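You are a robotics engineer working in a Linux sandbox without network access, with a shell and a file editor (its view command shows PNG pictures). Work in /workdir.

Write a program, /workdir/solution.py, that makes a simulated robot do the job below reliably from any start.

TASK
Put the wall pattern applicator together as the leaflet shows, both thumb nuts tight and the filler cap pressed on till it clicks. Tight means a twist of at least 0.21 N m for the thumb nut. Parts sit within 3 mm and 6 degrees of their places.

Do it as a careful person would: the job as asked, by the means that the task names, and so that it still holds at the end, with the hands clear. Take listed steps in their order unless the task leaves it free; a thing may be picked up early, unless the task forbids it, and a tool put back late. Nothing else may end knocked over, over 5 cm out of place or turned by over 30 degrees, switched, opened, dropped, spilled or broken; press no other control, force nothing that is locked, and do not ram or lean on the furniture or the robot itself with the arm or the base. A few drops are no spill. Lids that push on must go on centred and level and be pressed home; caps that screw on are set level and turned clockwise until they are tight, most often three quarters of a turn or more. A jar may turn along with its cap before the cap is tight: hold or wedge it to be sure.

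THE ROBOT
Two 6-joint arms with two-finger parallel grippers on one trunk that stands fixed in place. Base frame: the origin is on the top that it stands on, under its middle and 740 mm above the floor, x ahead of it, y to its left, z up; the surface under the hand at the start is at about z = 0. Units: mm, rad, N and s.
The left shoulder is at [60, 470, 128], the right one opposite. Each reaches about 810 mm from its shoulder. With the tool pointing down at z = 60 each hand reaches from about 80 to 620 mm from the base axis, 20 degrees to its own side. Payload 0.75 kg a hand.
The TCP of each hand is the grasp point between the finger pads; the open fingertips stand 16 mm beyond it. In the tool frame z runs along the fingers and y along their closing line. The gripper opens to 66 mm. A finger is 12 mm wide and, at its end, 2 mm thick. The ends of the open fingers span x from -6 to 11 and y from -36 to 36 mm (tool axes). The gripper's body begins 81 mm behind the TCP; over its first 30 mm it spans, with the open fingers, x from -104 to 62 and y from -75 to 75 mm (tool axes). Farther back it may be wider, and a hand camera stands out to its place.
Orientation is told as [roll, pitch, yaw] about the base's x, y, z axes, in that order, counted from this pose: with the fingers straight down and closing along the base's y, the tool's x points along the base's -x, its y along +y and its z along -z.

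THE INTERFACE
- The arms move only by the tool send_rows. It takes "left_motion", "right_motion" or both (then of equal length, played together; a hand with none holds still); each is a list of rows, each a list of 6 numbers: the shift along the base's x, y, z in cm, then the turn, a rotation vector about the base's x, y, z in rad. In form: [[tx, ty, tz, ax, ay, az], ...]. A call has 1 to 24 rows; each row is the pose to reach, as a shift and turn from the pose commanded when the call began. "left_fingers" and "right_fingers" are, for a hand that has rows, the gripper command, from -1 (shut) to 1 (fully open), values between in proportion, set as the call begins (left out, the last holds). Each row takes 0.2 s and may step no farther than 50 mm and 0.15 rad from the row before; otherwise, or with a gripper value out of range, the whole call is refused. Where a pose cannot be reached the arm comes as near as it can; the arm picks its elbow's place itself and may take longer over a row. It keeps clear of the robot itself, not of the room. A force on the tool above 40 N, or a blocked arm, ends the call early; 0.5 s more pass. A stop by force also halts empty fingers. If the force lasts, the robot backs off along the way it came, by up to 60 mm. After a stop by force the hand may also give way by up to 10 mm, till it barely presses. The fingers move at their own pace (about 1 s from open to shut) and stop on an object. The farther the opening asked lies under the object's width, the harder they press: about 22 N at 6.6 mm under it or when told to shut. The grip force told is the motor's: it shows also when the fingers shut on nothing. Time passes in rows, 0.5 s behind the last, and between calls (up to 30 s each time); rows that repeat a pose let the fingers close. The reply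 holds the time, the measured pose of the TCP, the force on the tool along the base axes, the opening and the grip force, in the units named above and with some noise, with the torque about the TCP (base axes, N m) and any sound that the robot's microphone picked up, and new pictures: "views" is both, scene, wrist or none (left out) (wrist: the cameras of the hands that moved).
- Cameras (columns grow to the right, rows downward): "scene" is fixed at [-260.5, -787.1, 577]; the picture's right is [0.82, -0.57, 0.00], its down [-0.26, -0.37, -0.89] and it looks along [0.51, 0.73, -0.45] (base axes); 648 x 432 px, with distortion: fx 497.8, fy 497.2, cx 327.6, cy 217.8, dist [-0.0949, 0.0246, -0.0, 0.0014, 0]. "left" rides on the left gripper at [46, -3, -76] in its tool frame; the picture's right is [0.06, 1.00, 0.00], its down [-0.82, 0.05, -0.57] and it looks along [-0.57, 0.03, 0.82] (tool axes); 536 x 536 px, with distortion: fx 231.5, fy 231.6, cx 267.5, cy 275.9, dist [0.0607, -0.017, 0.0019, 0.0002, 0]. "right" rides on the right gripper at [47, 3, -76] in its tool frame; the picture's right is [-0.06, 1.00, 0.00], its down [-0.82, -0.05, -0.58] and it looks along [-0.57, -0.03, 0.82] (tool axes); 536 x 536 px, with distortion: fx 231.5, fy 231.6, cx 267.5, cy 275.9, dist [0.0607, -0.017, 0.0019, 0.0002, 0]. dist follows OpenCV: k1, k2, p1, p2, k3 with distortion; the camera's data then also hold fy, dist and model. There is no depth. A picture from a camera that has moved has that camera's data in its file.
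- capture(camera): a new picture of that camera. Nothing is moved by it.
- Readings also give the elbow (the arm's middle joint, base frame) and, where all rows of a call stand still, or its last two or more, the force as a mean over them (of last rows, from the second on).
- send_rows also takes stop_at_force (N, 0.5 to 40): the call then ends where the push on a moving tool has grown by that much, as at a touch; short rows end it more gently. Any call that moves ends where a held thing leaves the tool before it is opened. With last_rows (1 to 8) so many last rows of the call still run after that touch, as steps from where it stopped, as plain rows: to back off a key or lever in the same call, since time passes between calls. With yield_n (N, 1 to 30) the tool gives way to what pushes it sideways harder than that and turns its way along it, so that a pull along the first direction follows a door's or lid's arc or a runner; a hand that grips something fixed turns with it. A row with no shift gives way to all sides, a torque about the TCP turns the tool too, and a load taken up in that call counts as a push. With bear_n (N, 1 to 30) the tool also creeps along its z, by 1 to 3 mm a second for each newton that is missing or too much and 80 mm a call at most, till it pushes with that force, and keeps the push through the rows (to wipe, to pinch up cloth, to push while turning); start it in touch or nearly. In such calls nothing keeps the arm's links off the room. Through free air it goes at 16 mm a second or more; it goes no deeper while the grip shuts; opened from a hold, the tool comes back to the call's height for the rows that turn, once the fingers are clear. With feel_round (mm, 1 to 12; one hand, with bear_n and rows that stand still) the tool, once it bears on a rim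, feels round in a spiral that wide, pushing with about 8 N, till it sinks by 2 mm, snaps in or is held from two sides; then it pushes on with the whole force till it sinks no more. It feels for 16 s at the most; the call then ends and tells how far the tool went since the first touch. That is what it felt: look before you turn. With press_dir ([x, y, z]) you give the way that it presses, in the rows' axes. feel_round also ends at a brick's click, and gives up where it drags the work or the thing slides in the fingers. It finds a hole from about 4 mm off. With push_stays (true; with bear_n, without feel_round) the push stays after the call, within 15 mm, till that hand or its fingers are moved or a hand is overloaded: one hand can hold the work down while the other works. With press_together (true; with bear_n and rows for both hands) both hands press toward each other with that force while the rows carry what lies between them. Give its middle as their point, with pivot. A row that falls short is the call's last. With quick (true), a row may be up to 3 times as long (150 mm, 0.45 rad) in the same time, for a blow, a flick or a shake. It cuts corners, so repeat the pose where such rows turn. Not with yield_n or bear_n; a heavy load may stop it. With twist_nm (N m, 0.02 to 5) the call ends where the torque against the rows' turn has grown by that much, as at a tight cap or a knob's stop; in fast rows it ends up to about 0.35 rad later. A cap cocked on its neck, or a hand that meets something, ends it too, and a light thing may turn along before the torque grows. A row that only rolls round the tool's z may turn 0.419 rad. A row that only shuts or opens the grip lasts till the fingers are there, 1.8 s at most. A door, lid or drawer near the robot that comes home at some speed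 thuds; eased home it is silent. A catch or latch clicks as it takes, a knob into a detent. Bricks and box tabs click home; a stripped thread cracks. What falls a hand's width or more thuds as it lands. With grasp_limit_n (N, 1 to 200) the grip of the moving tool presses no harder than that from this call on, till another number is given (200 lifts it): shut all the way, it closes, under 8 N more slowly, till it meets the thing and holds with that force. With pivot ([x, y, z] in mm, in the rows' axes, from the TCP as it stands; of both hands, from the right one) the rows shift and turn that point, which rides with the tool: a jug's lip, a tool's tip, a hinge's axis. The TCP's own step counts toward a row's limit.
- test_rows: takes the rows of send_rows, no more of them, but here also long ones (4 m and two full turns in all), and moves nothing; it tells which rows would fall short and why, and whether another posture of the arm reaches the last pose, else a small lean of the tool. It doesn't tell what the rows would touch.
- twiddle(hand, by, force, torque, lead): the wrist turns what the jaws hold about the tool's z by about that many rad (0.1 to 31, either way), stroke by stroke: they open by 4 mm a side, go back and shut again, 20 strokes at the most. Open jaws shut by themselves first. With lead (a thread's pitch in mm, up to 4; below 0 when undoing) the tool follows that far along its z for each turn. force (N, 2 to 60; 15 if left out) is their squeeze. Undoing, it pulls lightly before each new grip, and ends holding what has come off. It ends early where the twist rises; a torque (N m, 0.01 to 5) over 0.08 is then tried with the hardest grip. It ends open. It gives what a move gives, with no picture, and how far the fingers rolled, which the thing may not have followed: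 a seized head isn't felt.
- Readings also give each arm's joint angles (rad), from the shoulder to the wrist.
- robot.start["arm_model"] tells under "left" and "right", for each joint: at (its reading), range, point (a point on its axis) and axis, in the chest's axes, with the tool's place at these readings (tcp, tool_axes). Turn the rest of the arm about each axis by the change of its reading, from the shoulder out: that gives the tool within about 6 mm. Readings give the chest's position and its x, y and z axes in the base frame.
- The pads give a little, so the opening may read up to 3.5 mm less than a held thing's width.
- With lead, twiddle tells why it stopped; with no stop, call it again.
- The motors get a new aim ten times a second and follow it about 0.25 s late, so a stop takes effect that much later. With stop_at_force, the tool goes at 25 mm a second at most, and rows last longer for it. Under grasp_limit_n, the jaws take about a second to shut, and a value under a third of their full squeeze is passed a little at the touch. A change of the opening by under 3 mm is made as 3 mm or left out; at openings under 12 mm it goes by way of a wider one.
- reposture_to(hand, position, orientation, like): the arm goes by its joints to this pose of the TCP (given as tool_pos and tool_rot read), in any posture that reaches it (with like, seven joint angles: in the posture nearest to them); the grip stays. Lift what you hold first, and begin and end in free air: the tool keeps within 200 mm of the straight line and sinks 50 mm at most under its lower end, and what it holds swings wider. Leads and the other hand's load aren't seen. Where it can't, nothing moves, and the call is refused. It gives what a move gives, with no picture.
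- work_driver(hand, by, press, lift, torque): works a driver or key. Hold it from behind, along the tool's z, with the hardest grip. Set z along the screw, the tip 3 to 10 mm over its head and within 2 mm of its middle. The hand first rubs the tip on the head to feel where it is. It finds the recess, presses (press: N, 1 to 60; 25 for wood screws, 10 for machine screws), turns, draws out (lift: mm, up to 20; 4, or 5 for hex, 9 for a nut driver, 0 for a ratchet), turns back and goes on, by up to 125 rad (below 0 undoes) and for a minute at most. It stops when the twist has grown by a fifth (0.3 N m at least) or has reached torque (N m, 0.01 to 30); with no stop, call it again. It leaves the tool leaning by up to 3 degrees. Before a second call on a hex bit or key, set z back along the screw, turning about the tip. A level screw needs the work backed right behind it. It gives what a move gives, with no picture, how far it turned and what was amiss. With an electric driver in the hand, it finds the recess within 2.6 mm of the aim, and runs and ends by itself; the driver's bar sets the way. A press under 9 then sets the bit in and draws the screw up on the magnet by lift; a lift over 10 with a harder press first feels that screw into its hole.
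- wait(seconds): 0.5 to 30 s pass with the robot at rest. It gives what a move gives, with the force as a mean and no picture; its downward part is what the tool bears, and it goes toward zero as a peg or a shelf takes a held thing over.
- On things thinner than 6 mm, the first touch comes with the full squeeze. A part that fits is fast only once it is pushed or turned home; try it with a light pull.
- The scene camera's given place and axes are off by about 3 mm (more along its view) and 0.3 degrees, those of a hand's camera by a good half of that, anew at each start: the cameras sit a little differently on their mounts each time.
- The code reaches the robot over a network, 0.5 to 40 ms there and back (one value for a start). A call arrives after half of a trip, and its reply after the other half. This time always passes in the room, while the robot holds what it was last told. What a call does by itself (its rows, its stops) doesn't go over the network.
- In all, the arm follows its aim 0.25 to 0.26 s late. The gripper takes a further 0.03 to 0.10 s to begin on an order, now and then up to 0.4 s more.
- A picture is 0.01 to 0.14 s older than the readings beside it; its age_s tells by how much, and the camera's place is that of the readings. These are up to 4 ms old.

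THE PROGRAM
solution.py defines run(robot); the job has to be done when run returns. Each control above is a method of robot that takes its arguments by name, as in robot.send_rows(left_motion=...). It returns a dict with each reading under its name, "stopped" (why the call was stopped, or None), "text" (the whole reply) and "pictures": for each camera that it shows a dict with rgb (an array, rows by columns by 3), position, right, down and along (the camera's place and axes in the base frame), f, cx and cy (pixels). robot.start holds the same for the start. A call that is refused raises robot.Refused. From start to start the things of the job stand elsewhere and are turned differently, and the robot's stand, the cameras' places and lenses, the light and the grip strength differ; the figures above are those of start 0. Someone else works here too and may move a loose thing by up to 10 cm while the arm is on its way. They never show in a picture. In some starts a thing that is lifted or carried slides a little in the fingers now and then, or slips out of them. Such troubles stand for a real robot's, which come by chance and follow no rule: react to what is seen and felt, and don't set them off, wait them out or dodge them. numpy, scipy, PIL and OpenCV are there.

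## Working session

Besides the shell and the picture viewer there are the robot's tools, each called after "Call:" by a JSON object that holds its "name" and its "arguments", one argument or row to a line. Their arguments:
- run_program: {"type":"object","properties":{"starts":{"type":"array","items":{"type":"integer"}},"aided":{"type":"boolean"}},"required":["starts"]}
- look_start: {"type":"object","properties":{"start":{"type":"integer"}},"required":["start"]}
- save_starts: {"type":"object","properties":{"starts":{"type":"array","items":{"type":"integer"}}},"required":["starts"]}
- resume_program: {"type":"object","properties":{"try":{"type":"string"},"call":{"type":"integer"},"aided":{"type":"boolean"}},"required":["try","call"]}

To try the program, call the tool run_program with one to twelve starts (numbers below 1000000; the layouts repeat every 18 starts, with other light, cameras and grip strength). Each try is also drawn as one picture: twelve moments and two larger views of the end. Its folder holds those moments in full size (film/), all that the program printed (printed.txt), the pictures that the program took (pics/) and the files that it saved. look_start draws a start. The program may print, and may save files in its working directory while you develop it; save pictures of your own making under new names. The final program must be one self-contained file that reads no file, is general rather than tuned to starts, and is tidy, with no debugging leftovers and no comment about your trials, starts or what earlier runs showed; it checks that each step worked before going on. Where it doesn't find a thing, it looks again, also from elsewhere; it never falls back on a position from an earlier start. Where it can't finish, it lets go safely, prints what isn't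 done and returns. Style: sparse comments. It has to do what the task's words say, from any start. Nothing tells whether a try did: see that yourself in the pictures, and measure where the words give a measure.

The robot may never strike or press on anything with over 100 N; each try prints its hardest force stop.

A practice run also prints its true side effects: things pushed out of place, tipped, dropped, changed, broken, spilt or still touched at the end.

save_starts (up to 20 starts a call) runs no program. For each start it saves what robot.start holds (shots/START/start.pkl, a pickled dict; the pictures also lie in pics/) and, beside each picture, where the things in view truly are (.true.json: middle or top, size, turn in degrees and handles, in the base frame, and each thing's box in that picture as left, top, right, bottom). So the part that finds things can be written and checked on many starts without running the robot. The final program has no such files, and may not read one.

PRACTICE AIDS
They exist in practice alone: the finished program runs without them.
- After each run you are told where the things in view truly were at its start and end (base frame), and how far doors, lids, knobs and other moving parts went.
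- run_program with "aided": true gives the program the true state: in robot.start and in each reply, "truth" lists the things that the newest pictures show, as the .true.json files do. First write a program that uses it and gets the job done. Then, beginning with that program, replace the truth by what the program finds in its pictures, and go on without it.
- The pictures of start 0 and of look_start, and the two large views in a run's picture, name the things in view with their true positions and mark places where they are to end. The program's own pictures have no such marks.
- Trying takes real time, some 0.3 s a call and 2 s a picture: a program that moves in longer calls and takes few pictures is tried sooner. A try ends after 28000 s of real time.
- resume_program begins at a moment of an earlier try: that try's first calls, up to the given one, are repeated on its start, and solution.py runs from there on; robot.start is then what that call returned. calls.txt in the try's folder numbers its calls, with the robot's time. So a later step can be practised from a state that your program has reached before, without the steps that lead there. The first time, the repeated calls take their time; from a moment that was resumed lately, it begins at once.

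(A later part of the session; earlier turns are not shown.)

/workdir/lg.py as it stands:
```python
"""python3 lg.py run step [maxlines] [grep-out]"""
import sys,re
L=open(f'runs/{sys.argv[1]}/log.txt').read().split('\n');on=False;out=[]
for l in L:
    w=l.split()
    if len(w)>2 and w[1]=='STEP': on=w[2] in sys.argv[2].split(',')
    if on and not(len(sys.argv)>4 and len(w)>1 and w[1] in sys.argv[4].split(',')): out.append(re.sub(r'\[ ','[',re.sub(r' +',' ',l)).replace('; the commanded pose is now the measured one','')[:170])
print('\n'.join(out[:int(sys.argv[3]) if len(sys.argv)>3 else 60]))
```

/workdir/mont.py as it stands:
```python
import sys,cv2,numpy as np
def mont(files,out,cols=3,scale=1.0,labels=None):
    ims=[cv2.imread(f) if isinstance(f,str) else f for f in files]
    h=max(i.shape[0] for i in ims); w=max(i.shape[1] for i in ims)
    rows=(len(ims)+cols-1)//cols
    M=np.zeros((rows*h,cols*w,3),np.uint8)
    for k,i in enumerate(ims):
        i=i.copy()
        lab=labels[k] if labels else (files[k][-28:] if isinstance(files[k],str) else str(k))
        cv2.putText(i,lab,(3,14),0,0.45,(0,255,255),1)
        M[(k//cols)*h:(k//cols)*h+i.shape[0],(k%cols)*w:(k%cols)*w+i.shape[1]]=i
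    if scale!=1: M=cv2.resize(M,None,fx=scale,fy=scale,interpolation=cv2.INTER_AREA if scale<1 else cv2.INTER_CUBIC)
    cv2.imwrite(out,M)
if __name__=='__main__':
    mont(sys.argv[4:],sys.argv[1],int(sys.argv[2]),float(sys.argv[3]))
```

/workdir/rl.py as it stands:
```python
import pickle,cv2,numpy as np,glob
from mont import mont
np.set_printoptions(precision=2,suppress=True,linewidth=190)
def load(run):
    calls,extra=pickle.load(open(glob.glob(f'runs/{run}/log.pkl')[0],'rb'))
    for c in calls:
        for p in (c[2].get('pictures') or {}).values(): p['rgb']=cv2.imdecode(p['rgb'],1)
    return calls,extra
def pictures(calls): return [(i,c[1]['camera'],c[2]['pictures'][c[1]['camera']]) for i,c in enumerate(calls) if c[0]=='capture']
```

View /workdir/v/a.png

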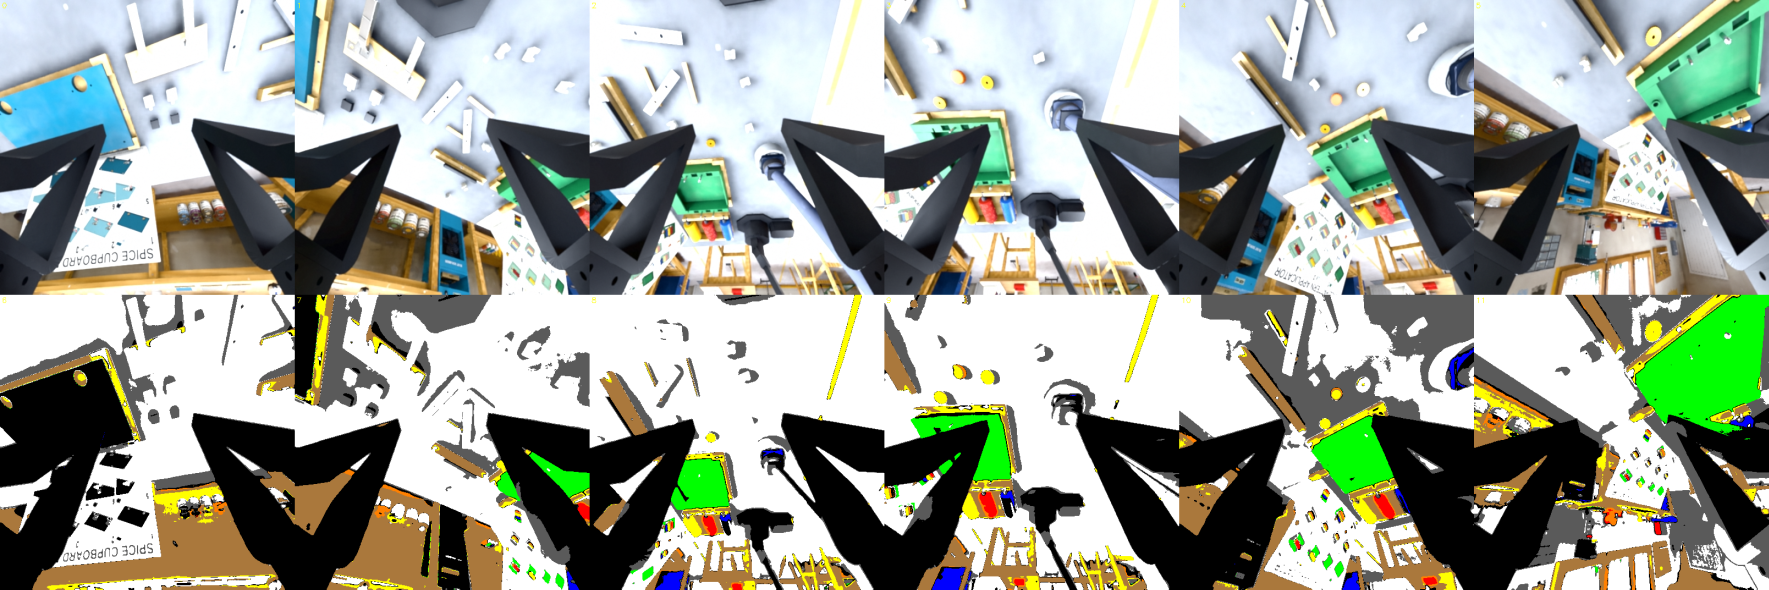

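```bash
cd /workdir && cat > x2.py <<'E'
from rl import *
calls,(LOG,S)=load('042_start3017')
P=pictures(calls)
for n,side,p in P[:60]:
    g=p['rgb'].astype(float)
    print(n,side,'mean %.0f  sat %.2f  centre mean %.0f median %.0f'%(g.mean(),(g.min(2)>=250).mean(),g[134:402,134:402].mean(),np.median(g)), ' lin %.3f'%(((g/255)**2.2).mean()))
sel=[p for p in P if p[0] in (4,8,12,57,61,225,228)]
print([p[0] for p in P[60:120]])
st=calls[0][2]['pictures']
ims=[st['left']['rgb'][:,:,::-1],st['right']['rgb'][:,:,::-1]]+[p[2]['rgb'][:,:,::-1] for p in sel]
mont(ims,'v/a.png',4,0.8,labels=['L0','R0']+[str(p[:2]) for p in sel])
E
python3 x2.py 2>&1 | tail -70; ls shots | wc -l
```

```text
4 left mean 84  sat 0.00  centre mean 93 median 81  lin 0.155
6 left mean 77  sat 0.00  centre mean 85 median 78  lin 0.116
8 left mean 91  sat 0.00  centre mean 93 median 101  lin 0.157
10 left mean 93  sat 0.00  centre mean 92 median 107  lin 0.163
12 left mean 77  sat 0.00  centre mean 82 median 77  lin 0.118
14 left mean 91  sat 0.00  centre mean 83 median 95  lin 0.162
16 left mean 98  sat 0.00  centre mean 91 median 98  lin 0.190
18 left mean 79  sat 0.00  centre mean 100 median 73  lin 0.128
20 left mean 87  sat 0.00  centre mean 86 median 82  lin 0.146
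23 right mean 167  sat 0.19  centre mean 183 median 204  lin 0.532
25 right mean 158  sat 0.13  centre mean 195 median 190  lin 0.497
27 right mean 178  sat 0.24  centre mean 189 median 228  lin 0.596
29 right mean 178  sat 0.22  centre mean 176 median 227  lin 0.592
31 right mean 159  sat 0.09  centre mean 158 median 194  lin 0.494
33 right mean 146  sat 0.06  centre mean 163 median 156  lin 0.409
35 right mean 165  sat 0.13  centre mean 155 median 192  lin 0.518
37 right mean 152  sat 0.05  centre mean 180 median 184  lin 0.471
39 right mean 159  sat 0.10  centre mean 139 median 183  lin 0.483
42 left mean 87  sat 0.00  centre mean 85 median 85  lin 0.149
44 left mean 78  sat 0.00  centre mean 80 median 79  lin 0.116
46 left mean 87  sat 0.00  centre mean 89 median 88  lin 0.145
48 left mean 77  sat 0.00  centre mean 75 median 76  lin 0.115
50 left mean 77  sat 0.00  centre mean 82 median 74  lin 0.117
52 left mean 86  sat 0.00  centre mean 80 median 91  lin 0.147
54 left mean 84  sat 0.00  centre mean 73 median 84  lin 0.136
57 right mean 154  sat 0.07  centre mean 160 median 166  lin 0.450
59 right mean 134  sat 0.10  centre mean 145 median 136  lin 0.353
61 right mean 150  sat 0.14  centre mean 171 median 159  lin 0.448
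63 right mean 146  sat 0.13  centre mean 155 median 154  lin 0.424
65 right mean 150  sat 0.12  centre mean 157 median 159  lin 0.432
67 right mean 163  sat 0.15  centre mean 174 median 179  lin 0.498
69 right mean 152  sat 0.06  centre mean 167 median 165  lin 0.439
73 left mean 90  sat 0.00  centre mean 100 median 87  lin 0.176
75 left mean 81  sat 0.00  centre mean 86 median 83  lin 0.127
77 left mean 94  sat 0.00  centre mean 94 median 105  lin 0.168
79 left mean 94  sat 0.00  centre mean 93 median 110  lin 0.168
81 left mean 73  sat 0.00  centre mean 81 median 74  lin 0.105
83 left mean 79  sat 0.00  centre mean 74 median 83  lin 0.121
85 left mean 98  sat 0.00  centre mean 92 median 98  lin 0.190
87 left mean 78  sat 0.00  centre mean 97 median 73  lin 0.129
89 left mean 95  sat 0.00  centre mean 92 median 89  lin 0.178
92 right mean 161  sat 0.14  centre mean 175 median 192  lin 0.498
94 right mean 160  sat 0.14  centre mean 196 median 195  lin 0.510
96 right mean 177  sat 0.23  centre mean 185 median 226  lin 0.590
98 right mean 177  sat 0.22  centre mean 175 median 227  lin 0.589
100 right mean 173  sat 0.33  centre mean 176 median 222  lin 0.577
102 right mean 144  sat 0.07  centre mean 161 median 152  lin 0.403
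104 right mean 152  sat 0.06  centre mean 139 median 175  lin 0.447
106 right mean 147  sat 0.04  centre mean 170 median 175  lin 0.438
108 right mean 161  sat 0.10  centre mean 142 median 188  lin 0.484
111 left mean 90  sat 0.00  centre mean 100 median 87  lin 0.173
113 left mean 83  sat 0.00  centre mean 89 median 86  lin 0.137
115 left mean 97  sat 0.00  centre mean 98 median 109  lin 0.181
117 left mean 89  sat 0.00  centre mean 87 median 103  lin 0.148
119 left mean 68  sat 0.00  centre mean 75 median 68  lin 0.092
121 left mean 89  sat 0.00  centre mean 84 median 93  lin 0.155
123 left mean 92  sat 0.00  centre mean 87 median 92  lin 0.169
125 left mean 76  sat 0.00  centre mean 94 median 71  lin 0.121
127 left mean 93  sat 0.00  centre mean 90 median 88  lin 0.171
130 right mean 155  sat 0.12  centre mean 170 median 182  lin 0.462
[132, 134, 136, 138, 140, 142, 144, 146, 149, 151, 153, 155, 157, 159, 161, 163, 165, 168, 170, 172, 174, 176, 178, 180, 182, 184, 187, 189, 191, 193, 195, 197, 199, 201, 203, 206, 208, 210, 212, 214, 216, 218, 220, 222, 226, 228, 232, 234, 237, 241, 243, 245, 247, 249, 251, 253, 255, 257, 260, 262]
38
```

View /workdir/v/a.png

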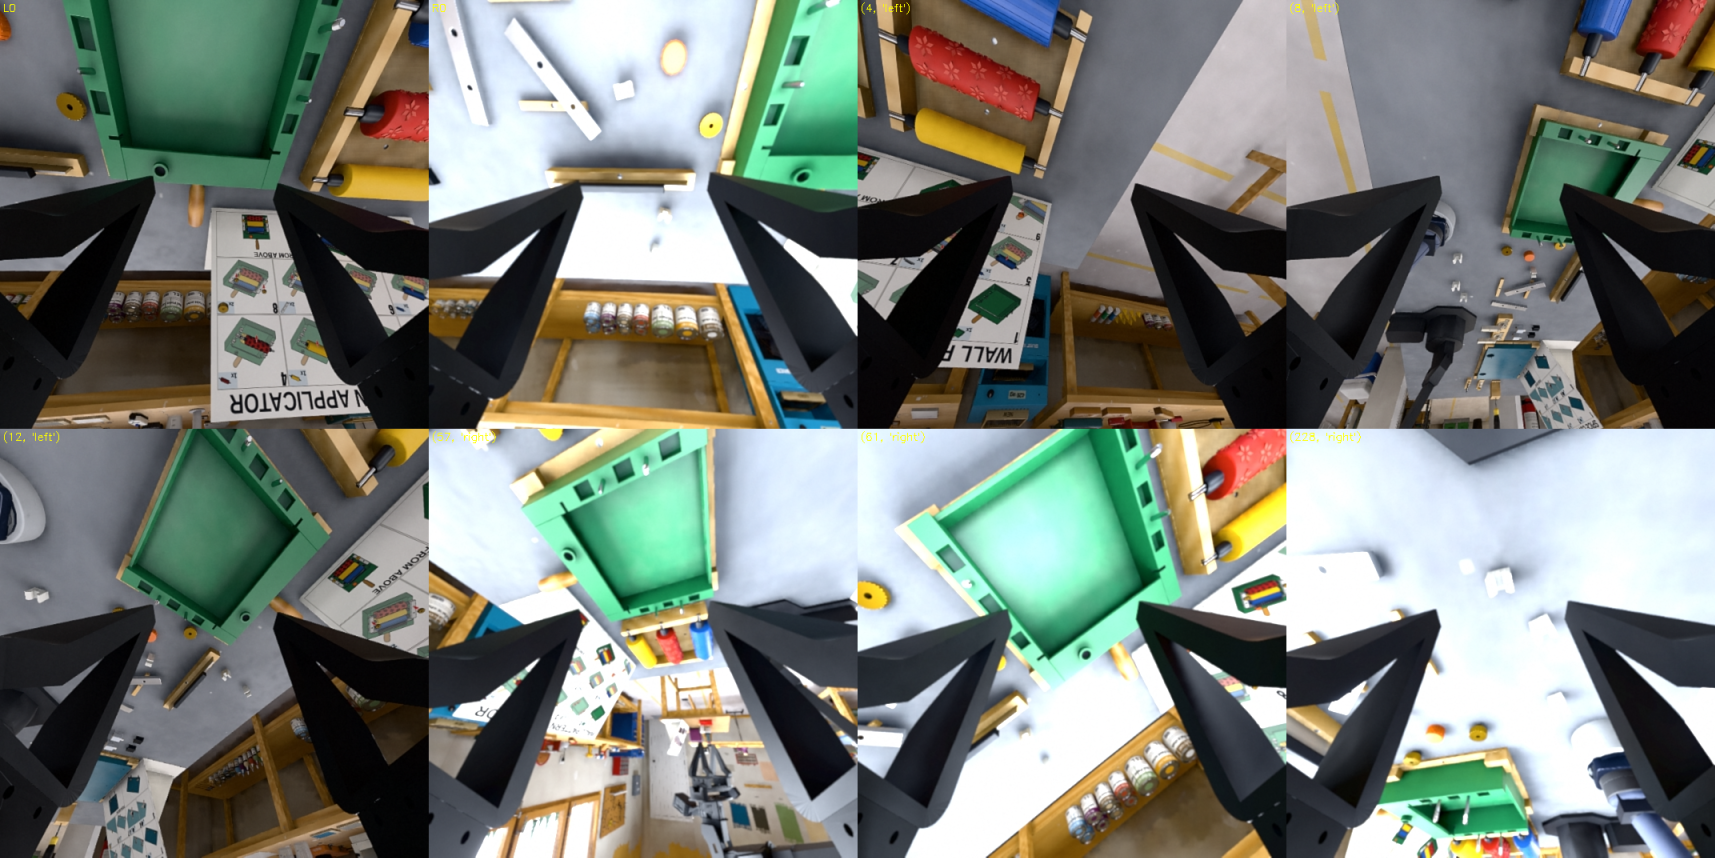

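```bash
cd /workdir && ls runs | wc -l; ls runs/042_start3017 runs/040_start2001 | head -30; ls runs/040_start2001/pics | head -5; ls shots/* | head -12; df -h . | tail -1
```

```text
167
runs/040_start2001:
calls.txt
film
film.png
pics
printed.txt
solution.py

runs/042_start3017:
calls.txt
film
film.png
log.pkl
log.txt
pics
printed.txt
solution.py
000_left.json
000_left.png
000_right.json
000_right.png
000_scene.json
shots/0:
pics
start.pkl

shots/1:
pics
start.pkl

shots/10:
pics
start.pkl

/dev/vda        252G  8.6G   73G  11% /
```

```bash
cd /workdir && cat > x3.py <<'E'
import glob,cv2,numpy as np,re
R={}
for d in sorted(glob.glob('runs/*_start*'))+sorted(glob.glob('shots/*')):
    s=int(re.findall(r'(\d+)$',d)[0])
    if s in R: continue
    o=[]
    for side in 'left','right':
        im=cv2.imread(f'{d}/pics/000_{side}.png')
        if im is None: break
        top=im[:230].astype(float);g=(top.max(2)-top.min(2))<0.2*top.max(2)
        o+=[np.median(top.max(2)[g]),(top.min(2)>=248).mean()]
    if len(o)==4: R[s]=o
A=np.array(list(R.values()));K=list(R)
print(len(R))
v=np.r_[A[:,0],A[:,2]];print(np.histogram(v,bins=range(40,271,10)))
for i in np.argsort(-np.maximum(A[:,0],A[:,2]))[:14]: print(K[i],A[i].round(2))
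print()
for i in np.argsort(np.minimum(A[:,0],A[:,2]))[:8]: print(K[i],A[i].round(2))
E
python3 x3.py
```

```text
56
(array([ 0,  1,  0,  1,  6,  7,  9, 17, 26, 18, 11,  7,  7,  0,  1,  0,  0,
        0,  0,  0,  0,  1,  0]), array([ 40,  50,  60,  70,  80,  90, 100, 110, 120, 130, 140, 150, 160,
       170, 180, 190, 200, 210, 220, 230, 240, 250, 260, 270]))
3017 [1.03e+02 0.00e+00 2.54e+02 1.00e-01]
3015 [184.   0. 116.   0.]
2 [1.45e+02 0.00e+00 1.66e+02 1.00e-02]
296 [1.65e+02 0.00e+00 1.54e+02 1.00e-02]
5 [ 87.   0. 164.   0.]
297 [1.06e+02 0.00e+00 1.64e+02 1.00e-02]
2009 [ 94.   0. 161.   0.]
3013 [104.   0. 160.   0.]
1 [150.   0. 160.   0.]
2005 [ 85.   0. 159.   0.]
12 [130.   0. 158.   0.]
3019 [1.44e+02 0.00e+00 1.56e+02 4.00e-02]
1005 [125.   0. 156.   0.]
0 [1.52e+02 1.00e-02 1.36e+02 0.00e+00]

7 [ 59.   0. 128.   0.]
9 [ 76.   0. 121.   0.]
3022 [ 84.   0. 128.   0.]
2005 [ 85.   0. 159.   0.]
240 [ 86.   0. 128.   0.]
11 [ 86.   0. 139.   0.]
5 [ 87.   0. 164.   0.]
2003 [ 89.   0. 132.   0.][ WARN:0@0.009] global loadsave.cpp:275 findDecoder imread_('runs/002_start1/pics/000_left.png'): can't open/read file: check file path/integrity
[ WARN:0@0.009] global loadsave.cpp:275 findDecoder imread_('runs/003_start0/pics/000_left.png'): can't open/read file: check file path/integrity
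[ WARN:0@0.009] global loadsave.cpp:275 findDecoder imread_('runs/004_start0/pics/000_left.png'): can't open/read file: check file path/integrity
[ WARN:0@0.009] global loadsave.cpp:275 findDecoder imread_('runs/005_start1/pics/000_left.png'): can't open/read file: check file path/integrity
[ WARN:0@0.009] global loadsave.cpp:275 findDecoder imread_('runs/005_start12/pics/000_left.png'): can't open/read file: check file path/integrity
[ WARN:0@0.009] global loadsave.cpp:275 findDecoder imread_('runs/005_start9/pics/000_left.png'): can't open/read file: check file path/integrity
[ WARN:0@0.009] global loadsave.cpp:275 findDecoder imread_('runs/006_start0/pics/000_left.png'): can't open/read file: check file path/integrity
[ WARN:0@0.009] global loadsave.cpp:275 findDecoder imread_('runs/006_start13/pics/000_left.png'): can't open/read file: check file path/integrity
[ WARN:0@0.010] global loadsave.cpp:275 findDecoder imread_('runs/007_start0/pics/000_left.png'): can't open/read file: check file path/integrity
[ WARN:0@0.010] global loadsave.cpp:275 findDecoder imread_('runs/007_start9/pics/000_left.png'): can't open/read file: check file path/integrity
[ WARN:0@0.010] global loadsave.cpp:275 findDecoder imread_('runs/008_start0/pics/000_left.png'): can't open/read file: check file path/integrity
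[ WARN:0@0.010] global loadsave.cpp:275 findDecoder imread_('runs/009_start0/pics/000_left.png'): can't open/read file: check file path/integrity
[ WARN:0@0.010] global loadsave.cpp:275 findDecoder imread_('runs/010_start0/pics/000_left.png'): can't open/read file: check file path/integrity
[ WARN:0@0.010] global loadsave.cpp:275 findDecoder imread_('runs/011_start0/pics/000_left.png'): can't open/read file: check file path/integrity
[ WARN:0@0.010] global loadsave.cpp:275 findDecoder imread_('runs/011_start3/pics/000_left.png'): can't open/read file: check file path/integrity
[ WARN:0@0.010] global loadsave.cpp:275 findDecoder imread_('runs/011_start9/pics/000_left.png'): can't open/read file: check file path/integrity
[ WARN:0@0.010] global loadsave.cpp:275 findDecoder imread_('runs/012_start9/pics/000_left.png'): can't open/read file: check file path/integrity
[ WARN:0@0.010] global loadsave.cpp:275 findDecoder imread_('runs/013_start0/pics/000_left.png'): can't open/read file: check file path/integrity
[ WARN:0@0.010] global loadsave.cpp:275 findDecoder imread_('runs/014_start0/pics/000_left.png'): can't open/read file: check file path/integrity
[ WARN:0@0.010] global loadsave.cpp:275 findDecoder imread_('runs/014_start9/pics/000_left.png'): can't open/read file: check file path/integrity
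[ WARN:0@0.011] global loadsave.cpp:275 findDecoder imread_('runs/015_start0/pics/000_left.png'): can't open/read file: check file path/integrity
[ WARN:0@0.011] global loadsave.cpp:275 findDecoder imread_('runs/015_start10/pics/000_left.png'): can't open/read file: check file path/integrity
[ WARN:0@0.011] global loadsave.cpp:275 findDecoder imread_('runs/015_start2/pics/000_left.png'): can't open/read file: check file path/integrity
[ WARN:0@0.011] global loadsave.cpp:275 findDecoder imread_('runs/016_start2/pics/000_left.png'): can't open/read file: check file path/integrity
[ WARN:0@0.011] global loadsave.cpp:275 findDecoder imread_('runs/017_start0/pics/000_left.png'): can't open/read file: check file path/integrity
[ WARN:0@0.011] global loadsave.cpp:275 findDecoder imread_('runs/018_start0/pics/000_left.png'): can't open/read file: check file path/integrity
[ WARN:0@0.011] global loadsave.cpp:275 findDecoder imread_('runs/019_start0/pics/000_left.png'): can't open/read file: check file path/integrity
[ WARN:0@0.011] global loadsave.cpp:275 findDecoder imread_('runs/020_start0/pics/000_left.png'): can't open/read file: check file path/integrity
[ WARN:0@0.011] global loadsave.cpp:275 findDecoder imread_('runs/021_start0/pics/000_left.png'): can't open/read file: check file path/integrity
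[ WARN:0@0.011] global loadsave.cpp:275 findDecoder imread_('runs/022_start100/pics/000_left.png'): can't open/read file: check file path/integrity
[ WARN:0@0.012] global loadsave.cpp:275 findDecoder imread_('runs/022_start101/pics/000_left.png'): can't open/read file: check file path/integrity
[ WARN:0@0.012] global loadsave.cpp:275 findDecoder imread_('runs/022_start102/pics/000_left.png'): can't open/read file: check file path/integrity
[ WARN:0@0.012] global loadsave.cpp:275 findDecoder imread_('runs/022_start103/pics/000_left.png'): can't open/read file: check file path/integrity
[ WARN:0@0.012] global loadsave.cpp:275 findDecoder imread_('runs/022_start104/pics/000_left.png'): can't open/read file: check file path/integrity
[ WARN:0@0.012] global loadsave.cpp:275 findDecoder imread_('runs/022_start105/pics/000_left.png'): can't open/read file: check file path/integrity
[ WARN:0@0.012] global loadsave.cpp:275 findDecoder imread_('runs/022_start106/pics/000_left.png'): can't open/read file: check file path/integrity
[ WARN:0@0.012] global loadsave.cpp:275 findDecoder imread_('runs/022_start107/pics/000_left.png'): can't open/read file: check file path/integrity
[ WARN:0@0.012] global loadsave.cpp:275 findDecoder imread_('runs/022_start108/pics/000_left.png'): can't open/read file: check file path/integrity
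[ WARN:0@0.012] global loadsave.cpp:275 findDecoder imread_('runs/023_start109/pics/000_left.png'): can't open/read file: check file path/integrity
[ WARN:0@0.013] global loadsave.cpp:275 findDecoder imread_('runs/023_start110/pics/000_left.png'): can't open/read file: check file path/integrity
[ WARN:0@0.013] global loadsave.cpp:275 findDecoder imread_('runs/023_start111/pics/000_left.png'): can't open/read file: check file path/integrity
[ WARN:0@0.013] global loadsave.cpp:275 findDecoder imread_('runs/023_start112/pics/000_left.png'): can't open/read file: check file path/integrity
[ WARN:0@0.013] global loadsave.cpp:275 findDecoder imread_('runs/023_start113/pics/000_left.png'): can't open/read file: check file path/integrity
[ WARN:0@0.013] global loadsave.cpp:275 findDecoder imread_('runs/023_start114/pics/000_left.png'): can't open/read file: check file path/integrity
[ WARN:0@0.013] global loadsave.cpp:275 findDecoder imread_('runs/023_start115/pics/000_left.png'): can't open/read file: check file path/integrity
[ WARN:0@0.013] global loadsave.cpp:275 findDecoder imread_('runs/023_start116/pics/000_left.png'): can't open/read file: check file path/integrity
[ WARN:0@0.013] global loadsave.cpp:275 findDecoder imread_('runs/023_start117/pics/000_left.png'): can't open/read file: check file path/integrity
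[ WARN:0@0.013] global loadsave.cpp:275 findDecoder imread_('runs/024_start0/pics/000_left.png'): can't open/read file: check file path/integrity
[ WARN:0@0.013] global loadsave.cpp:275 findDecoder imread_('runs/024_start1/pics/000_left.png'): can't open/read file: check file path/integrity
[ WARN:0@0.013] global loadsave.cpp:275 findDecoder imread_('runs/024_start16/pics/000_left.png'): can't open/read file: check file path/integrity
[ WARN:0@0.013] global loadsave.cpp:275 findDecoder imread_('runs/024_start3/pics/000_left.png'): can't open/read file: check file path/integrity
[ WARN:0@0.014] global loadsave.cpp:275 findDecoder imread_('runs/024_start5/pics/000_left.png'): can't open/read file: check file path/integrity
[ WARN:0@0.014] global loadsave.cpp:275 findDecoder imread_('runs/024_start9/pics/000_left.png'): can't open/read file: check file path/integrity
[ WARN:0@0.014] global loadsave.cpp:275 findDecoder imread_('runs/025_start0/pics/000_left.png'): can't open/read file: check file path/integrity
[ WARN:0@0.014] global loadsave.cpp:275 findDecoder imread_('runs/025_start1/pics/000_left.png'): can't open/read file: check file path/integrity
[ WARN:0@0.014] global loadsave.cpp:275 findDecoder imread_('runs/025_start5/pics/000_left.png'): can't open/read file: check file path/integrity
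[ WARN:0@0.014] global loadsave.cpp:275 findDecoder imread_('runs/026_start3/pics/000_left.png'): can't open/read file: check file path/integrity
[ WARN:0@0.014] global loadsave.cpp:275 findDecoder imread_('runs/027_start198/pics/000_left.png'): can't open/read file: check file path/integrity
[ WARN:0@0.014] global loadsave.cpp:275 findDecoder imread_('runs/027_start199/pics/000_left.png'): can't open/read file: check file path/integrity
[ WARN:0@0.015] global loadsave.cpp:275 findDecoder imread_('runs/027_start200/pics/000_left.png'): can't open/read file: check file path/integrity
[ WARN:0@0.015] global loadsave.cpp:275 findDecoder imread_('runs/027_start201/pics/000_left.png'): can't open/read file: check file path/integrity
[ WARN:0@0.015] global loadsave.cpp:275 findDecoder imread_('runs/027_start202/pics/000_left.png'): can't open/read file: check file path/integrity
[ WARN:0@0.015] global loadsave.cpp:275 findDecoder imread_('runs/027_start203/pics/000_left.png'): can't open/read file: check file path/integrity
[ WARN:0@0.015] global loadsave.cpp:275 findDecoder imread_('runs/027_start205/pics/000_left.png'): can't open/read file: check file path/integrity
[ WARN:0@0.015] global loadsave.cpp:275 findDecoder imread_('runs/027_start206/pics/000_left.png'): can't open/read file: check file path/integrity
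[ WARN:0@0.015] global loadsave.cpp:275 findDecoder imread_('runs/027_start207/pics/000_left.png'): can't open/read file: check file path/integrity
[ WARN:0@0.015] global loadsave.cpp:275 findDecoder imread_('runs/027_start210/pics/000_left.png'): can't open/read file: check file path/integrity
[ WARN:0@0.015] global loadsave.cpp:275 findDecoder imread_('runs/027_start212/pics/000_left.png'): can't open/read file: check file path/integrity
[ WARN:0@0.016] global loadsave.cpp:275 findDecoder imread_('runs/027_start214/pics/000_left.png'): can't open/read file: check file path/integrity
[ WARN:0@0.016] global loadsave.cpp:275 findDecoder imread_('runs/028_start217/pics/000_left.png'): can't open/read file: check file path/integrity
[ WARN:0@0.016] global loadsave.cpp:275 findDecoder imread_('runs/028_start218/pics/000_left.png'): can't open/read file: check file path/integrity
[ WARN:0@0.016] global loadsave.cpp:275 findDecoder imread_('runs/028_start219/pics/000_left.png'): can't open/read file: check file path/integrity
[ WARN:0@0.016] global loadsave.cpp:275 findDecoder imread_('runs/028_start220/pics/000_left.png'): can't open/read file: check file path/integrity
[ WARN:0@0.016] global loadsave.cpp:275 findDecoder imread_('runs/028_start221/pics/000_left.png'): can't open/read file: check file path/integrity
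[ WARN:0@0.016] global loadsave.cpp:275 findDecoder imread_('runs/028_start223/pics/000_left.png'): can't open/read file: check file path/integrity
[ WARN:0@0.016] global loadsave.cpp:275 findDecoder imread_('runs/028_start225/pics/000_left.png'): can't open/read file: check file path/integrity
[ WARN:0@0.016] global loadsave.cpp:275 findDecoder imread_('runs/028_start227/pics/000_left.png'): can't open/read file: check file path/integrity
[ WARN:0@0.016] global loadsave.cpp:275 findDecoder imread_('runs/028_start230/pics/000_left.png'): can't open/read file: check file path/integrity
[ WARN:0@0.016] global loadsave.cpp:275 findDecoder imread_('runs/028_start232/pics/000_left.png'): can't open/read file: check file path/integrity
[ WARN:0@0.017] global loadsave.cpp:275 findDecoder imread_('runs/029_start234/pics/000_left.png'): can't open/read file: check file path/integrity
[ WARN:0@0.017] global loadsave.cpp:275 findDecoder imread_('runs/029_start235/pics/000_left.png'): can't open/read file: check file path/integrity
[ WARN:0@0.017] global loadsave.cpp:275 findDecoder imread_('runs/029_start236/pics/000_left.png'): can't open/read file: check file path/integrity
[ WARN:0@0.017] global loadsave.cpp:275 findDecoder imread_('runs/029_start237/pics/000_left.png'): can't open/read file: check file path/integrity
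[ WARN:0@0.017] global loadsave.cpp:275 findDecoder imread_('runs/029_start238/pics/000_left.png'): can't open/read file: check file path/integrity
[ WARN:0@0.017] global loadsave.cpp:275 findDecoder imread_('runs/029_start239/pics/000_left.png'): can't open/read file: check file path/integrity
[ WARN:0@0.017] global loadsave.cpp:275 findDecoder imread_('runs/029_start240/pics/000_left.png'): can't open/read file: check file path/integrity
[ WARN:0@0.017] global loadsave.cpp:275 findDecoder imread_('runs/029_start241/pics/000_left.png'): can't open/read file: check file path/integrity
[ WARN:0@0.017] global loadsave.cpp:275 findDecoder imread_('runs/029_start242/pics/000_left.png'): can't open/read file: check file path/integrity
[ WARN:0@0.018] global loadsave.cpp:275 findDecoder imread_('runs/029_start243/pics/000_left.png'): can't open/read file: check file path/integrity
[ WARN:0@0.018] global loadsave.cpp:275 findDecoder imread_('runs/030_start0/pics/000_left.png'): can't open/read file: check file path/integrity
[ WARN:0@0.018] global loadsave.cpp:275 findDecoder imread_('runs/031_start244/pics/000_left.png'): can't open/read file: check file path/integrity
[ WARN:0@0.018] global loadsave.cpp:275 findDecoder imread_('runs/031_start245/pics/000_left.png'): can't open/read file: check file path/integrity
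[ WARN:0@0.018] global loadsave.cpp:275 findDecoder imread_('runs/031_start246/pics/000_left.png'): can't open/read file: check file path/integrity
[ WARN:0@0.018] global loadsave.cpp:275 findDecoder imread_('runs/031_start247/pics/000_left.png'): can't open/read file: check file path/integrity
[ WARN:0@0.018] global loadsave.cpp:275 findDecoder imread_('runs/031_start248/pics/000_left.png'): can't open/read file: check file path/integrity
[ WARN:0@0.018] global loadsave.cpp:275 findDecoder imread_('runs/031_start249/pics/000_left.png'): can't open/read file: check file path/integrity
[ WARN:0@0.018] global loadsave.cpp:275 findDecoder imread_('runs/031_start250/pics/000_left.png'): can't open/read file: check file path/integrity
[ WARN:0@0.019] global loadsave.cpp:275 findDecoder imread_('runs/031_start251/pics/000_left.png'): can't open/read file: check file path/integrity
[ WARN:0@0.019] global loadsave.cpp:275 findDecoder imread_('runs/031_start252/pics/000_left.png'): can't open/read file: check file path/integrity
[ WARN:0@0.019] global loadsave.cpp:275 findDecoder imread_('runs/031_start253/pics/000_left.png'): can't open/read file: check file path/integrity
[ WARN:0@0.019] global loadsave.cpp:275 findDecoder imread_('runs/032_start249/pics/000_left.png'): can't open/read file: check file path/integrity
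[ WARN:0@0.019] global loadsave.cpp:275 findDecoder imread_('runs/032_start254/pics/000_left.png'): can't open/read file: check file path/integrity
[ WARN:0@0.019] global loadsave.cpp:275 findDecoder imread_('runs/032_start255/pics/000_left.png'): can't open/read file: check file path/integrity
[ WARN:0@0.019] global loadsave.cpp:275 findDecoder imread_('runs/032_start256/pics/000_left.png'): can't open/read file: check file path/integrity
[ WARN:0@0.019] global loadsave.cpp:275 findDecoder imread_('runs/032_start257/pics/000_left.png'): can't open/read file: check file path/integrity
[ WARN:0@0.019] global loadsave.cpp:275 findDecoder imread_('runs/032_start258/pics/000_left.png'): can't open/read file: check file path/integrity
[ WARN:0@0.019] global loadsave.cpp:275 findDecoder imread_('runs/032_start259/pics/000_left.png'): can't open/read file: check file path/integrity
[ WARN:0@0.020] global loadsave.cpp:275 findDecoder imread_('runs/032_start260/pics/000_left.png'): can't open/read file: check file path/integrity
[ WARN:0@0.020] global loadsave.cpp:275 findDecoder imread_('runs/032_start261/pics/000_left.png'): can't open/read file: check file path/integrity
[ WARN:0@0.020] global loadsave.cpp:275 findDecoder imread_('runs/032_start262/pics/000_left.png'): can't open/read file: check file path/integrity
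[ WARN:0@0.020] global loadsave.cpp:275 findDecoder imread_('runs/033_start0/pics/000_left.png'): can't open/read file: check file path/integrity
[ WARN:0@0.020] global loadsave.cpp:275 findDecoder imread_('runs/034_start272/pics/000_left.png'): can't open/read file: check file path/integrity
[ WARN:0@0.020] global loadsave.cpp:275 findDecoder imread_('runs/034_start273/pics/000_left.png'): can't open/read file: check file path/integrity
[ WARN:0@0.020] global loadsave.cpp:275 findDecoder imread_('runs/034_start274/pics/000_left.png'): can't open/read file: check file path/integrity
[ WARN:0@0.020] global loadsave.cpp:275 findDecoder imread_('runs/034_start275/pics/000_left.png'): can't open/read file: check file path/integrity
[ WARN:0@0.020] global loadsave.cpp:275 findDecoder imread_('runs/034_start276/pics/000_left.png'): can't open/read file: check file path/integrity
[ WARN:0@0.021] global loadsave.cpp:275 findDecoder imread_('runs/034_start277/pics/000_left.png'): can't open/read file: check file path/integrity
[ WARN:0@0.021] global loadsave.cpp:275 findDecoder imread_('runs/034_start278/pics/000_left.png'): can't open/read file: check file path/integrity
[ WARN:0@0.021] global loadsave.cpp:275 findDecoder imread_('runs/034_start279/pics/000_left.png'): can't open/read file: check file path/integrity
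[ WARN:0@0.021] global loadsave.cpp:275 findDecoder imread_('runs/034_start280/pics/000_left.png'): can't open/read file: check file path/integrity
[ WARN:0@0.021] global loadsave.cpp:275 findDecoder imread_('runs/034_start281/pics/000_left.png'): can't open/read file: check file path/integrity
```

```bash
cd /workdir; python3 lg.py 042_start3014 7 30
```

```text
339 STEP 7 pattern roller t 619.20
339 plan pattern roller True left [0.16 0.34 -0.93] 0.27 [269.73 80.22 60.5 ] [0. 0. 1.]
343 pick pattern roller score 0.60/231 [0.25 0.52 -1.97 0.04 -0. 0.05]
343 last [0.68 0.77] [0.28 -0.5 -0.39] [356.92 375.5 38.1 ] pattern roller [351.0, 375.0, 40.0] yaw -90.0 tilt 9
343 plan pattern roller True left [0.16 0.34 -0.93] 0.27 [269.73 80.22 60.5 ] [0. 0. 1.]
350 down -0.24 1.14 65.50
351 gripped 48.80 0.00 [-1.83 -1.33 0.13 0. -0. 0. ] [0.2 -0.5 3.9]
353 TROUBLE pattern roller it slipped out of the fingers
401 TROUBLE pattern roller it is nowhere to be seen
449 TROUBLE pattern roller it is nowhere to be seen
497 TROUBLE pattern roller it is nowhere to be seen
543 TROUBLE pattern roller it is nowhere to be seen
589 found pattern roller 0.49 [391.65 308.89 42.12] [-0. 0.24 0.97] pattern roller [381.0, 311.0, 56.0] yaw -87.0 tilt 50
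589 plan pattern roller True left [-0.24 0.33 -0.91] 3.22 [269.73 80.22 60.5 ] [0. 0. 1.]
594 pick pattern roller score 0.40/194 [3.79 -1.16 6.9 1.52 10.87 -2.36]
594 last [0.44 0.38] [-0.04 -0. 0. ] [387.63 311.34 48.53] pattern roller [381.0, 311.0, 56.0] yaw -87.0 tilt 50
594 TROUBLE pattern roller it is not where it was
644 TROUBLE pattern roller it is nowhere to be seen
692 TROUBLE pattern roller it is nowhere to be seen
738 TROUBLE pattern roller it is nowhere to be seen
784 TROUBLE pattern roller it is nowhere to be seen
832 TROUBLE pattern roller it is nowhere to be seen
880 TROUBLE pattern roller it is nowhere to be seen
880 FAILED pattern roller it is nowhere to be seen
```

```bash
cd /workdir && python3 sh.py 042_start3014 343 355 358 361 591 594 -r 268 -s 536 2>&1 | tail -3; cat > x4.py <<'E'
from rl import *
calls,(LOG,S)=load('042_start3014')
for n in range(340,362):
    c=calls[n];r=c[2]
    if c[0]=='capture': print(n,'cap',[ (t['name'],t['centre'],t['yaw'],t['tilt']) for t in r['truth'] if 'pattern' in t['name']])
    else: print(n,c[0],r['t'],r['left_tool_pos'],r['left_gripper_width'],r['stopped'],len(c[1].get('left_motion',[])))
E
python3 x4.py
```

```text
340 send_rows 623.7 [366.0, 421.4, 147.1] 65.5 None 18
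341 cap [('pattern roller', [351.0, 375.0, 40.0], -90.0, 9)]
342 send_rows 625.3 [346.8, 377.1, 84.8] 65.5 None 5
343 cap [('pattern roller', [351.0, 375.0, 40.0], -90.0, 9)]
344 send_rows 626.7 [346.5, 377.1, 84.5] 65.5 None 1
345 send_rows 628.1 [332.8, 376.0, 86.1] 65.5 None 4
346 send_rows 629.6 [341.7, 376.5, 63.4] 65.5 None 5
347 send_rows 632.1 [344.2, 379.1, 62.9] 65.5 None 10
348 send_rows 634.6 [342.9, 377.0, 60.0] 65.5 None 10
349 send_rows 636.6 [345.3, 375.0, 50.3] 65.5 None 7
350 send_rows 637.7 [346.2, 374.7, 47.8] 65.5 None 3
351 send_rows 639.1 [346.5, 375.6, 47.7] 48.8 None 1
352 send_rows 640.6 [335.8, 374.9, 69.4] 48.8 None 5
353 send_rows 642.9 [342.0, 256.5, 156.2] 0.0 stopped in row 7 (left hand): the held thing left the tool; the commanded pose is now the measured one 18
354 send_rows 643.6 [341.8, 256.1, 156.1] 0.0 None 1
355 send_rows 644.6 [341.2, 256.1, 155.9] 7.9 None 1
356 send_rows 649.6 [346.2, 262.3, 238.0] 65.7 None 18
357 cap [('pattern roller', [381.0, 311.0, 56.0], -87.0, 50)]
358 send_rows 654.4 [350.2, 312.2, 193.2] 65.7 None 21
359 cap [('pattern roller', [381.0, 311.0, 56.0], -87.0, 50)]
360 send_rows 659.9 [296.9, 256.8, 185.5] 65.7 None 24
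361 send_rows 662.2 [289.8, 246.4, 189.5] 65.7 None 9
```

View /workdir/v/a.png

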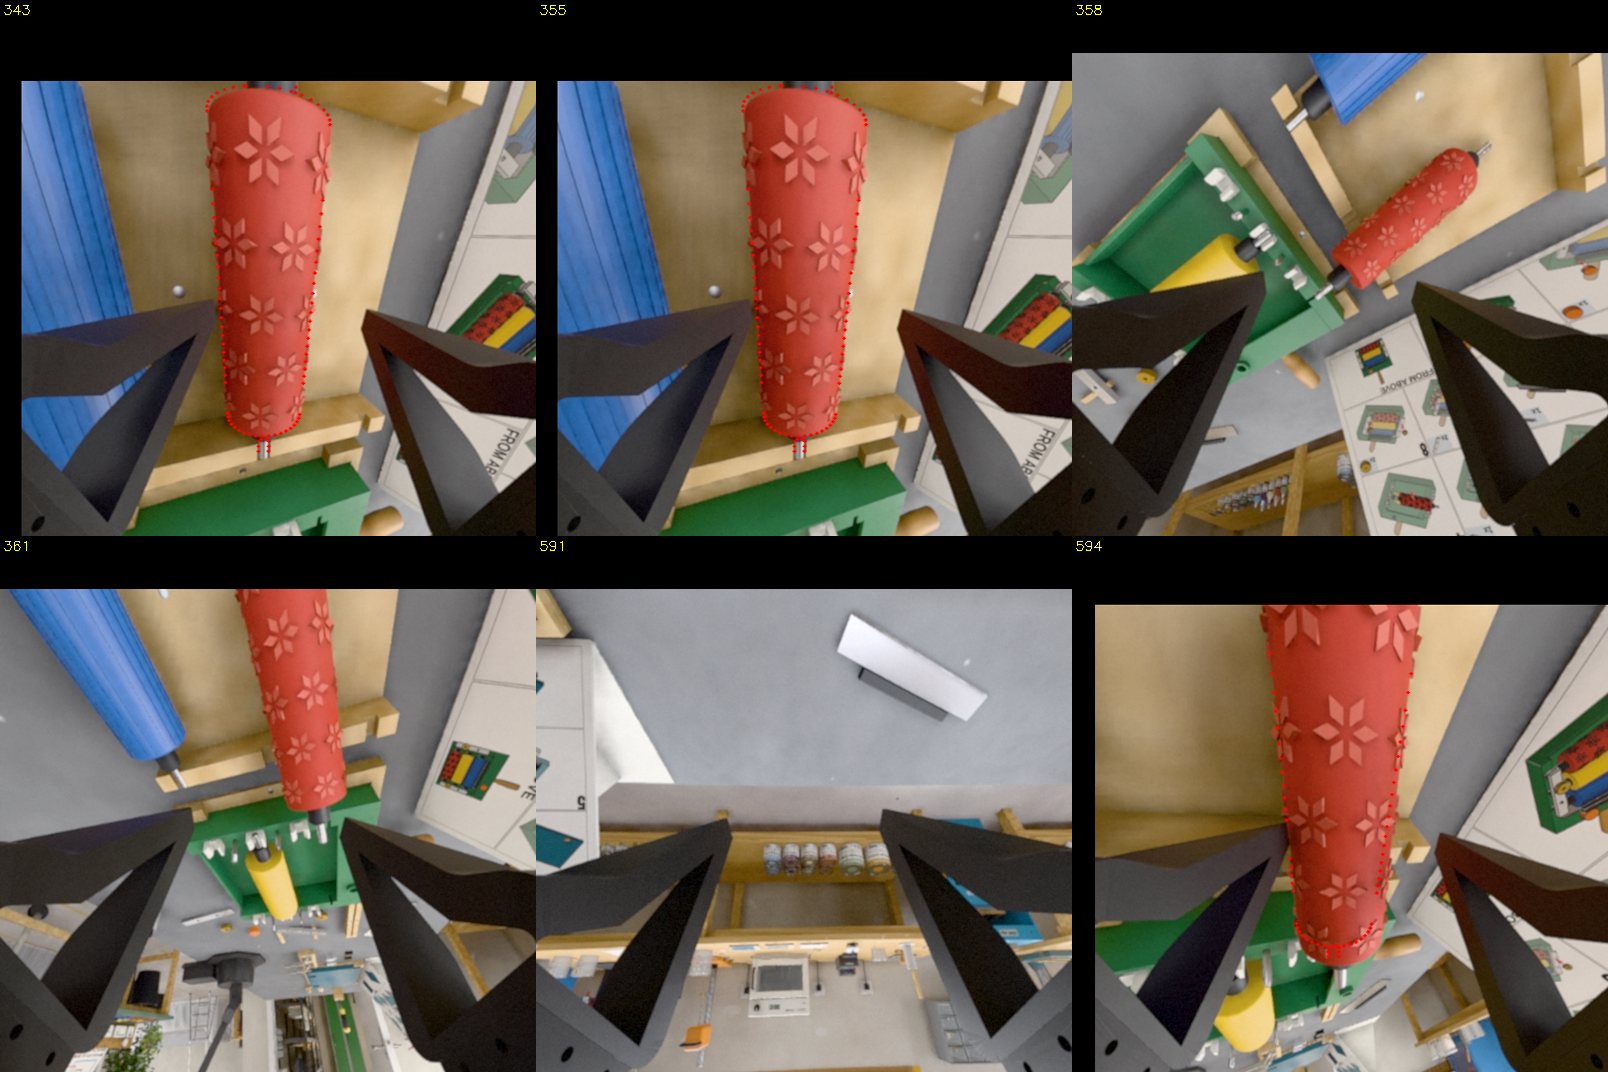

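```bash
cd /workdir && cat sk2.py; echo ------; cat sk4.py; echo -----; cat dev7.py; echo ----; cat dev3.py; ls /tmp/*.pkl /tmp/sk* 2>/dev/null | head -30
```

```text
from sk import *
def load_events(f):
    E,calls,S=pickle.load(open(f,'rb'))
    for c in calls:
        for p in (c[2].get('pictures') or {}).values(): p['rgb']=cv2.imdecode(p['rgb'],1)
    return E,calls,S
def overview(e,job,calls):
    V=views_at(job,calls,e['ns'])
    if len(V)>=18: return Overview(V[-18:]),None
    c=np.mean([v.ground([(268,150)],0)[0] for v in V],0)
    return Overview(V,c[:2],(240,240)),c
if __name__=='__main__':
  for f in sys.argv[1:]:
    E,calls,S=load_events(f);R=[]
    for e in E:
        job,part=setup(e,calls,S);kind=part.kind;o,c=overview(e,job,calls)
        loose=[p for p in job.parts if not p.seated];blinds=moved(FRAME.solids,job.frame)+job.blinds(*loose);rows=[]
        for lift in sorted({*kind.lifts,10,24,45,60,80}):
            for rank,(merit,M) in enumerate(o.peaks(kind.patch,lift,6,job.things())):
                score,pose=recognise(kind,[M@s for s in kind.stances],o.views,blinds)
                rows.append(dict(lift=lift,rank=rank,merit=merit,score=score,pose=pose))
        R.append(dict(e,rows=rows,centre=c,kind=kind.name))
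    pickle.dump(R,open(f.replace('seek_','cand_'),'wb'));print(f,flush=True)
------
from sk2 import *
def decoys(run):
    f=f'v/decoy_{run}.pkl'
    if not os.path.exists(f):
        job,calls,LOG=job_at(run,0);first=[c for c in range(len(calls)) if calls[c][0]=='capture'][:32]
        n0=load.S0=int([l for l in open(f'runs/{run}/log.txt') if ' STEP 0 ' in l][0].split()[0])
        o=Overview(views_at(job,calls,[n for n in first if n<=n0]));free=~o.covered(job.work(),0,3)
        pickle.dump({t:o.cells[(o.layer(t,14)>.4)&free] for t in TINTS},open(f,'wb'))
    return pickle.load(open(f,'rb'))
_assign=Job.assign
def assign(job,missing,found,least): job.found=sorted(found,key=lambda p:-p[0]);return _assign(job,missing,found,least)
Job.assign=assign
if __name__=='__main__':
  for f in sys.argv[1:]:
    E,calls,S=load_events(f);seen=set()
    for e in E:
        if len(e['truth'])!=1: continue
        t=e['truth'][0];key=tuple(np.round(np.array(t['centre'])/15))
        if key in seen: continue
        seen.add(key);job,part=setup(e,calls,S);job.decoys=decoys(e['run']);k=part.kind
        V=views_at(job,calls,e['ns']);c=np.mean([v.ground([(268,150)],0)[0] for v in V[:3]],0);part.last=shift(*c)
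        job.spot(part,Overview(V[:3] if len(V)<18 else V[:-18] or V,c[:2],(240,240)),.68);g=''
        if not part.known and len(V)>=18: job.spot(part,Overview(V),.55);g='G'
        def ok(M): m=apply(M,k.shape.middle);return norm((m-t['centre'])[:2])<(25 if k.long else 15) and abs(m[2]-t['centre'][2])<20
        good=[m for m,M in job.found if ok(M)];bad=[(round(m,2),apply(M,k.shape.middle).astype(int)) for m,M in job.found if not ok(M) and not any(map(Part(k,M).meets,job.known(part)))]
        print('OK  ' if part.known and ok(part.pose) else 'BAD ' if part.known else 'NONE',e['run'][:3],e['run'][-3:],e['n'],g,k.name[:9],[int(v) for v in t['centre']],t['tilt'],'%.2f'%max(good,default=0),'%.2f'%bad[0][0] if bad else '',bad[0][1] if bad else '',flush=True)
-----

# test harness: a lengthwise error at the wiper's first insertion; a nut and the cap are let go over the work
LIMIT[0] = 3000
DONE = set()
_witness, _insert = Job.witness, Job.insert
def dice(job): return np.random.default_rng(int(abs(job.frame[0, 3]) * 1000) + len(DONE))
def witness(job, arm, frame):
    _witness(job, arm, frame)
    trace_log('wiper truth', truth_near(arm.load.middle), apply(job.frame @ inv(frame) @ arm.tool() @ arm.held, WIPER.shape.middle))
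    if WIPER not in DONE:
        err = dice(job).choice([-15, -12, -8, -4, 4, 8, 12, 15]); DONE.add(WIPER); arm.held = arm.held @ shift(y=err); trace_log('FORCED', err)
def insert(job, arm, seat):
    part = arm.load
    if part.kind in (NUT, CAP) and part.kind not in DONE and dice(job).random() < (0.9 if part.kind is NUT else 0.5):
        r = dice(job); r.random(); DONE.add(part.kind)
        spot = shift(r.uniform(-60, 80), np.sign(seat[1, 3]) * r.uniform(0, 95), 108)
        job.travel(arm, job.frame @ placed(seat, spot[:3, 3]) @ inv(arm.held))
        arm.load = None; trace_log('DROP', part.kind.name, part.middle, spot[:3, 3])
        arm.grip(min(66, arm.width + 12)); part.known = False
        raise Trouble('dropped for the test')
    DONE.add(part.kind) if part.kind is not WIPER else 0
    return _insert(job, arm, seat)
Job.witness, Job.insert = witness, insert
----

# test harness: lets go of some parts on the way, so that the recovery gets practised
LIMIT[0] = 3300
DOOM = {}
_pick, _send = Job.pick, Arm.send
def pick(job, arm, part, hold, **k):
    DOOM['rows'] = None
    _pick(job, arm, part, hold, **k)
    rng = DOOM.setdefault('rng', np.random.default_rng(int(abs(job.frame[0, 3]) * 1000)))
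    if DOOM.get('n', 0) < 4 and not k and rng.random() < (0.1 if part.kind is BLOCK else 0.2): DOOM['rows'] = int(rng.integers(3, 32))
def send(arm, poses, opening=None, **options):
    k = DOOM.get('rows')
    if arm.load and k is not None:
        if k < len(poses):
            DOOM['rows'] = None; DOOM['n'] = DOOM.get('n', 0) + 1
            if k: _send(arm, poses[:k], opening, **options)
            part, arm.load = arm.load, None
            trace_log('DROP', part.kind.name, part.middle)
            _send(arm, poses[k:k + 3], min(66, arm.width + 12))
            part.pose, part.known = arm.tool() @ arm.held, False
            raise Trouble('dropped for the test')
        DOOM['rows'] -= len(poses)
    _send(arm, poses, opening, **options)
Job.pick, Arm.send = pick, send
```

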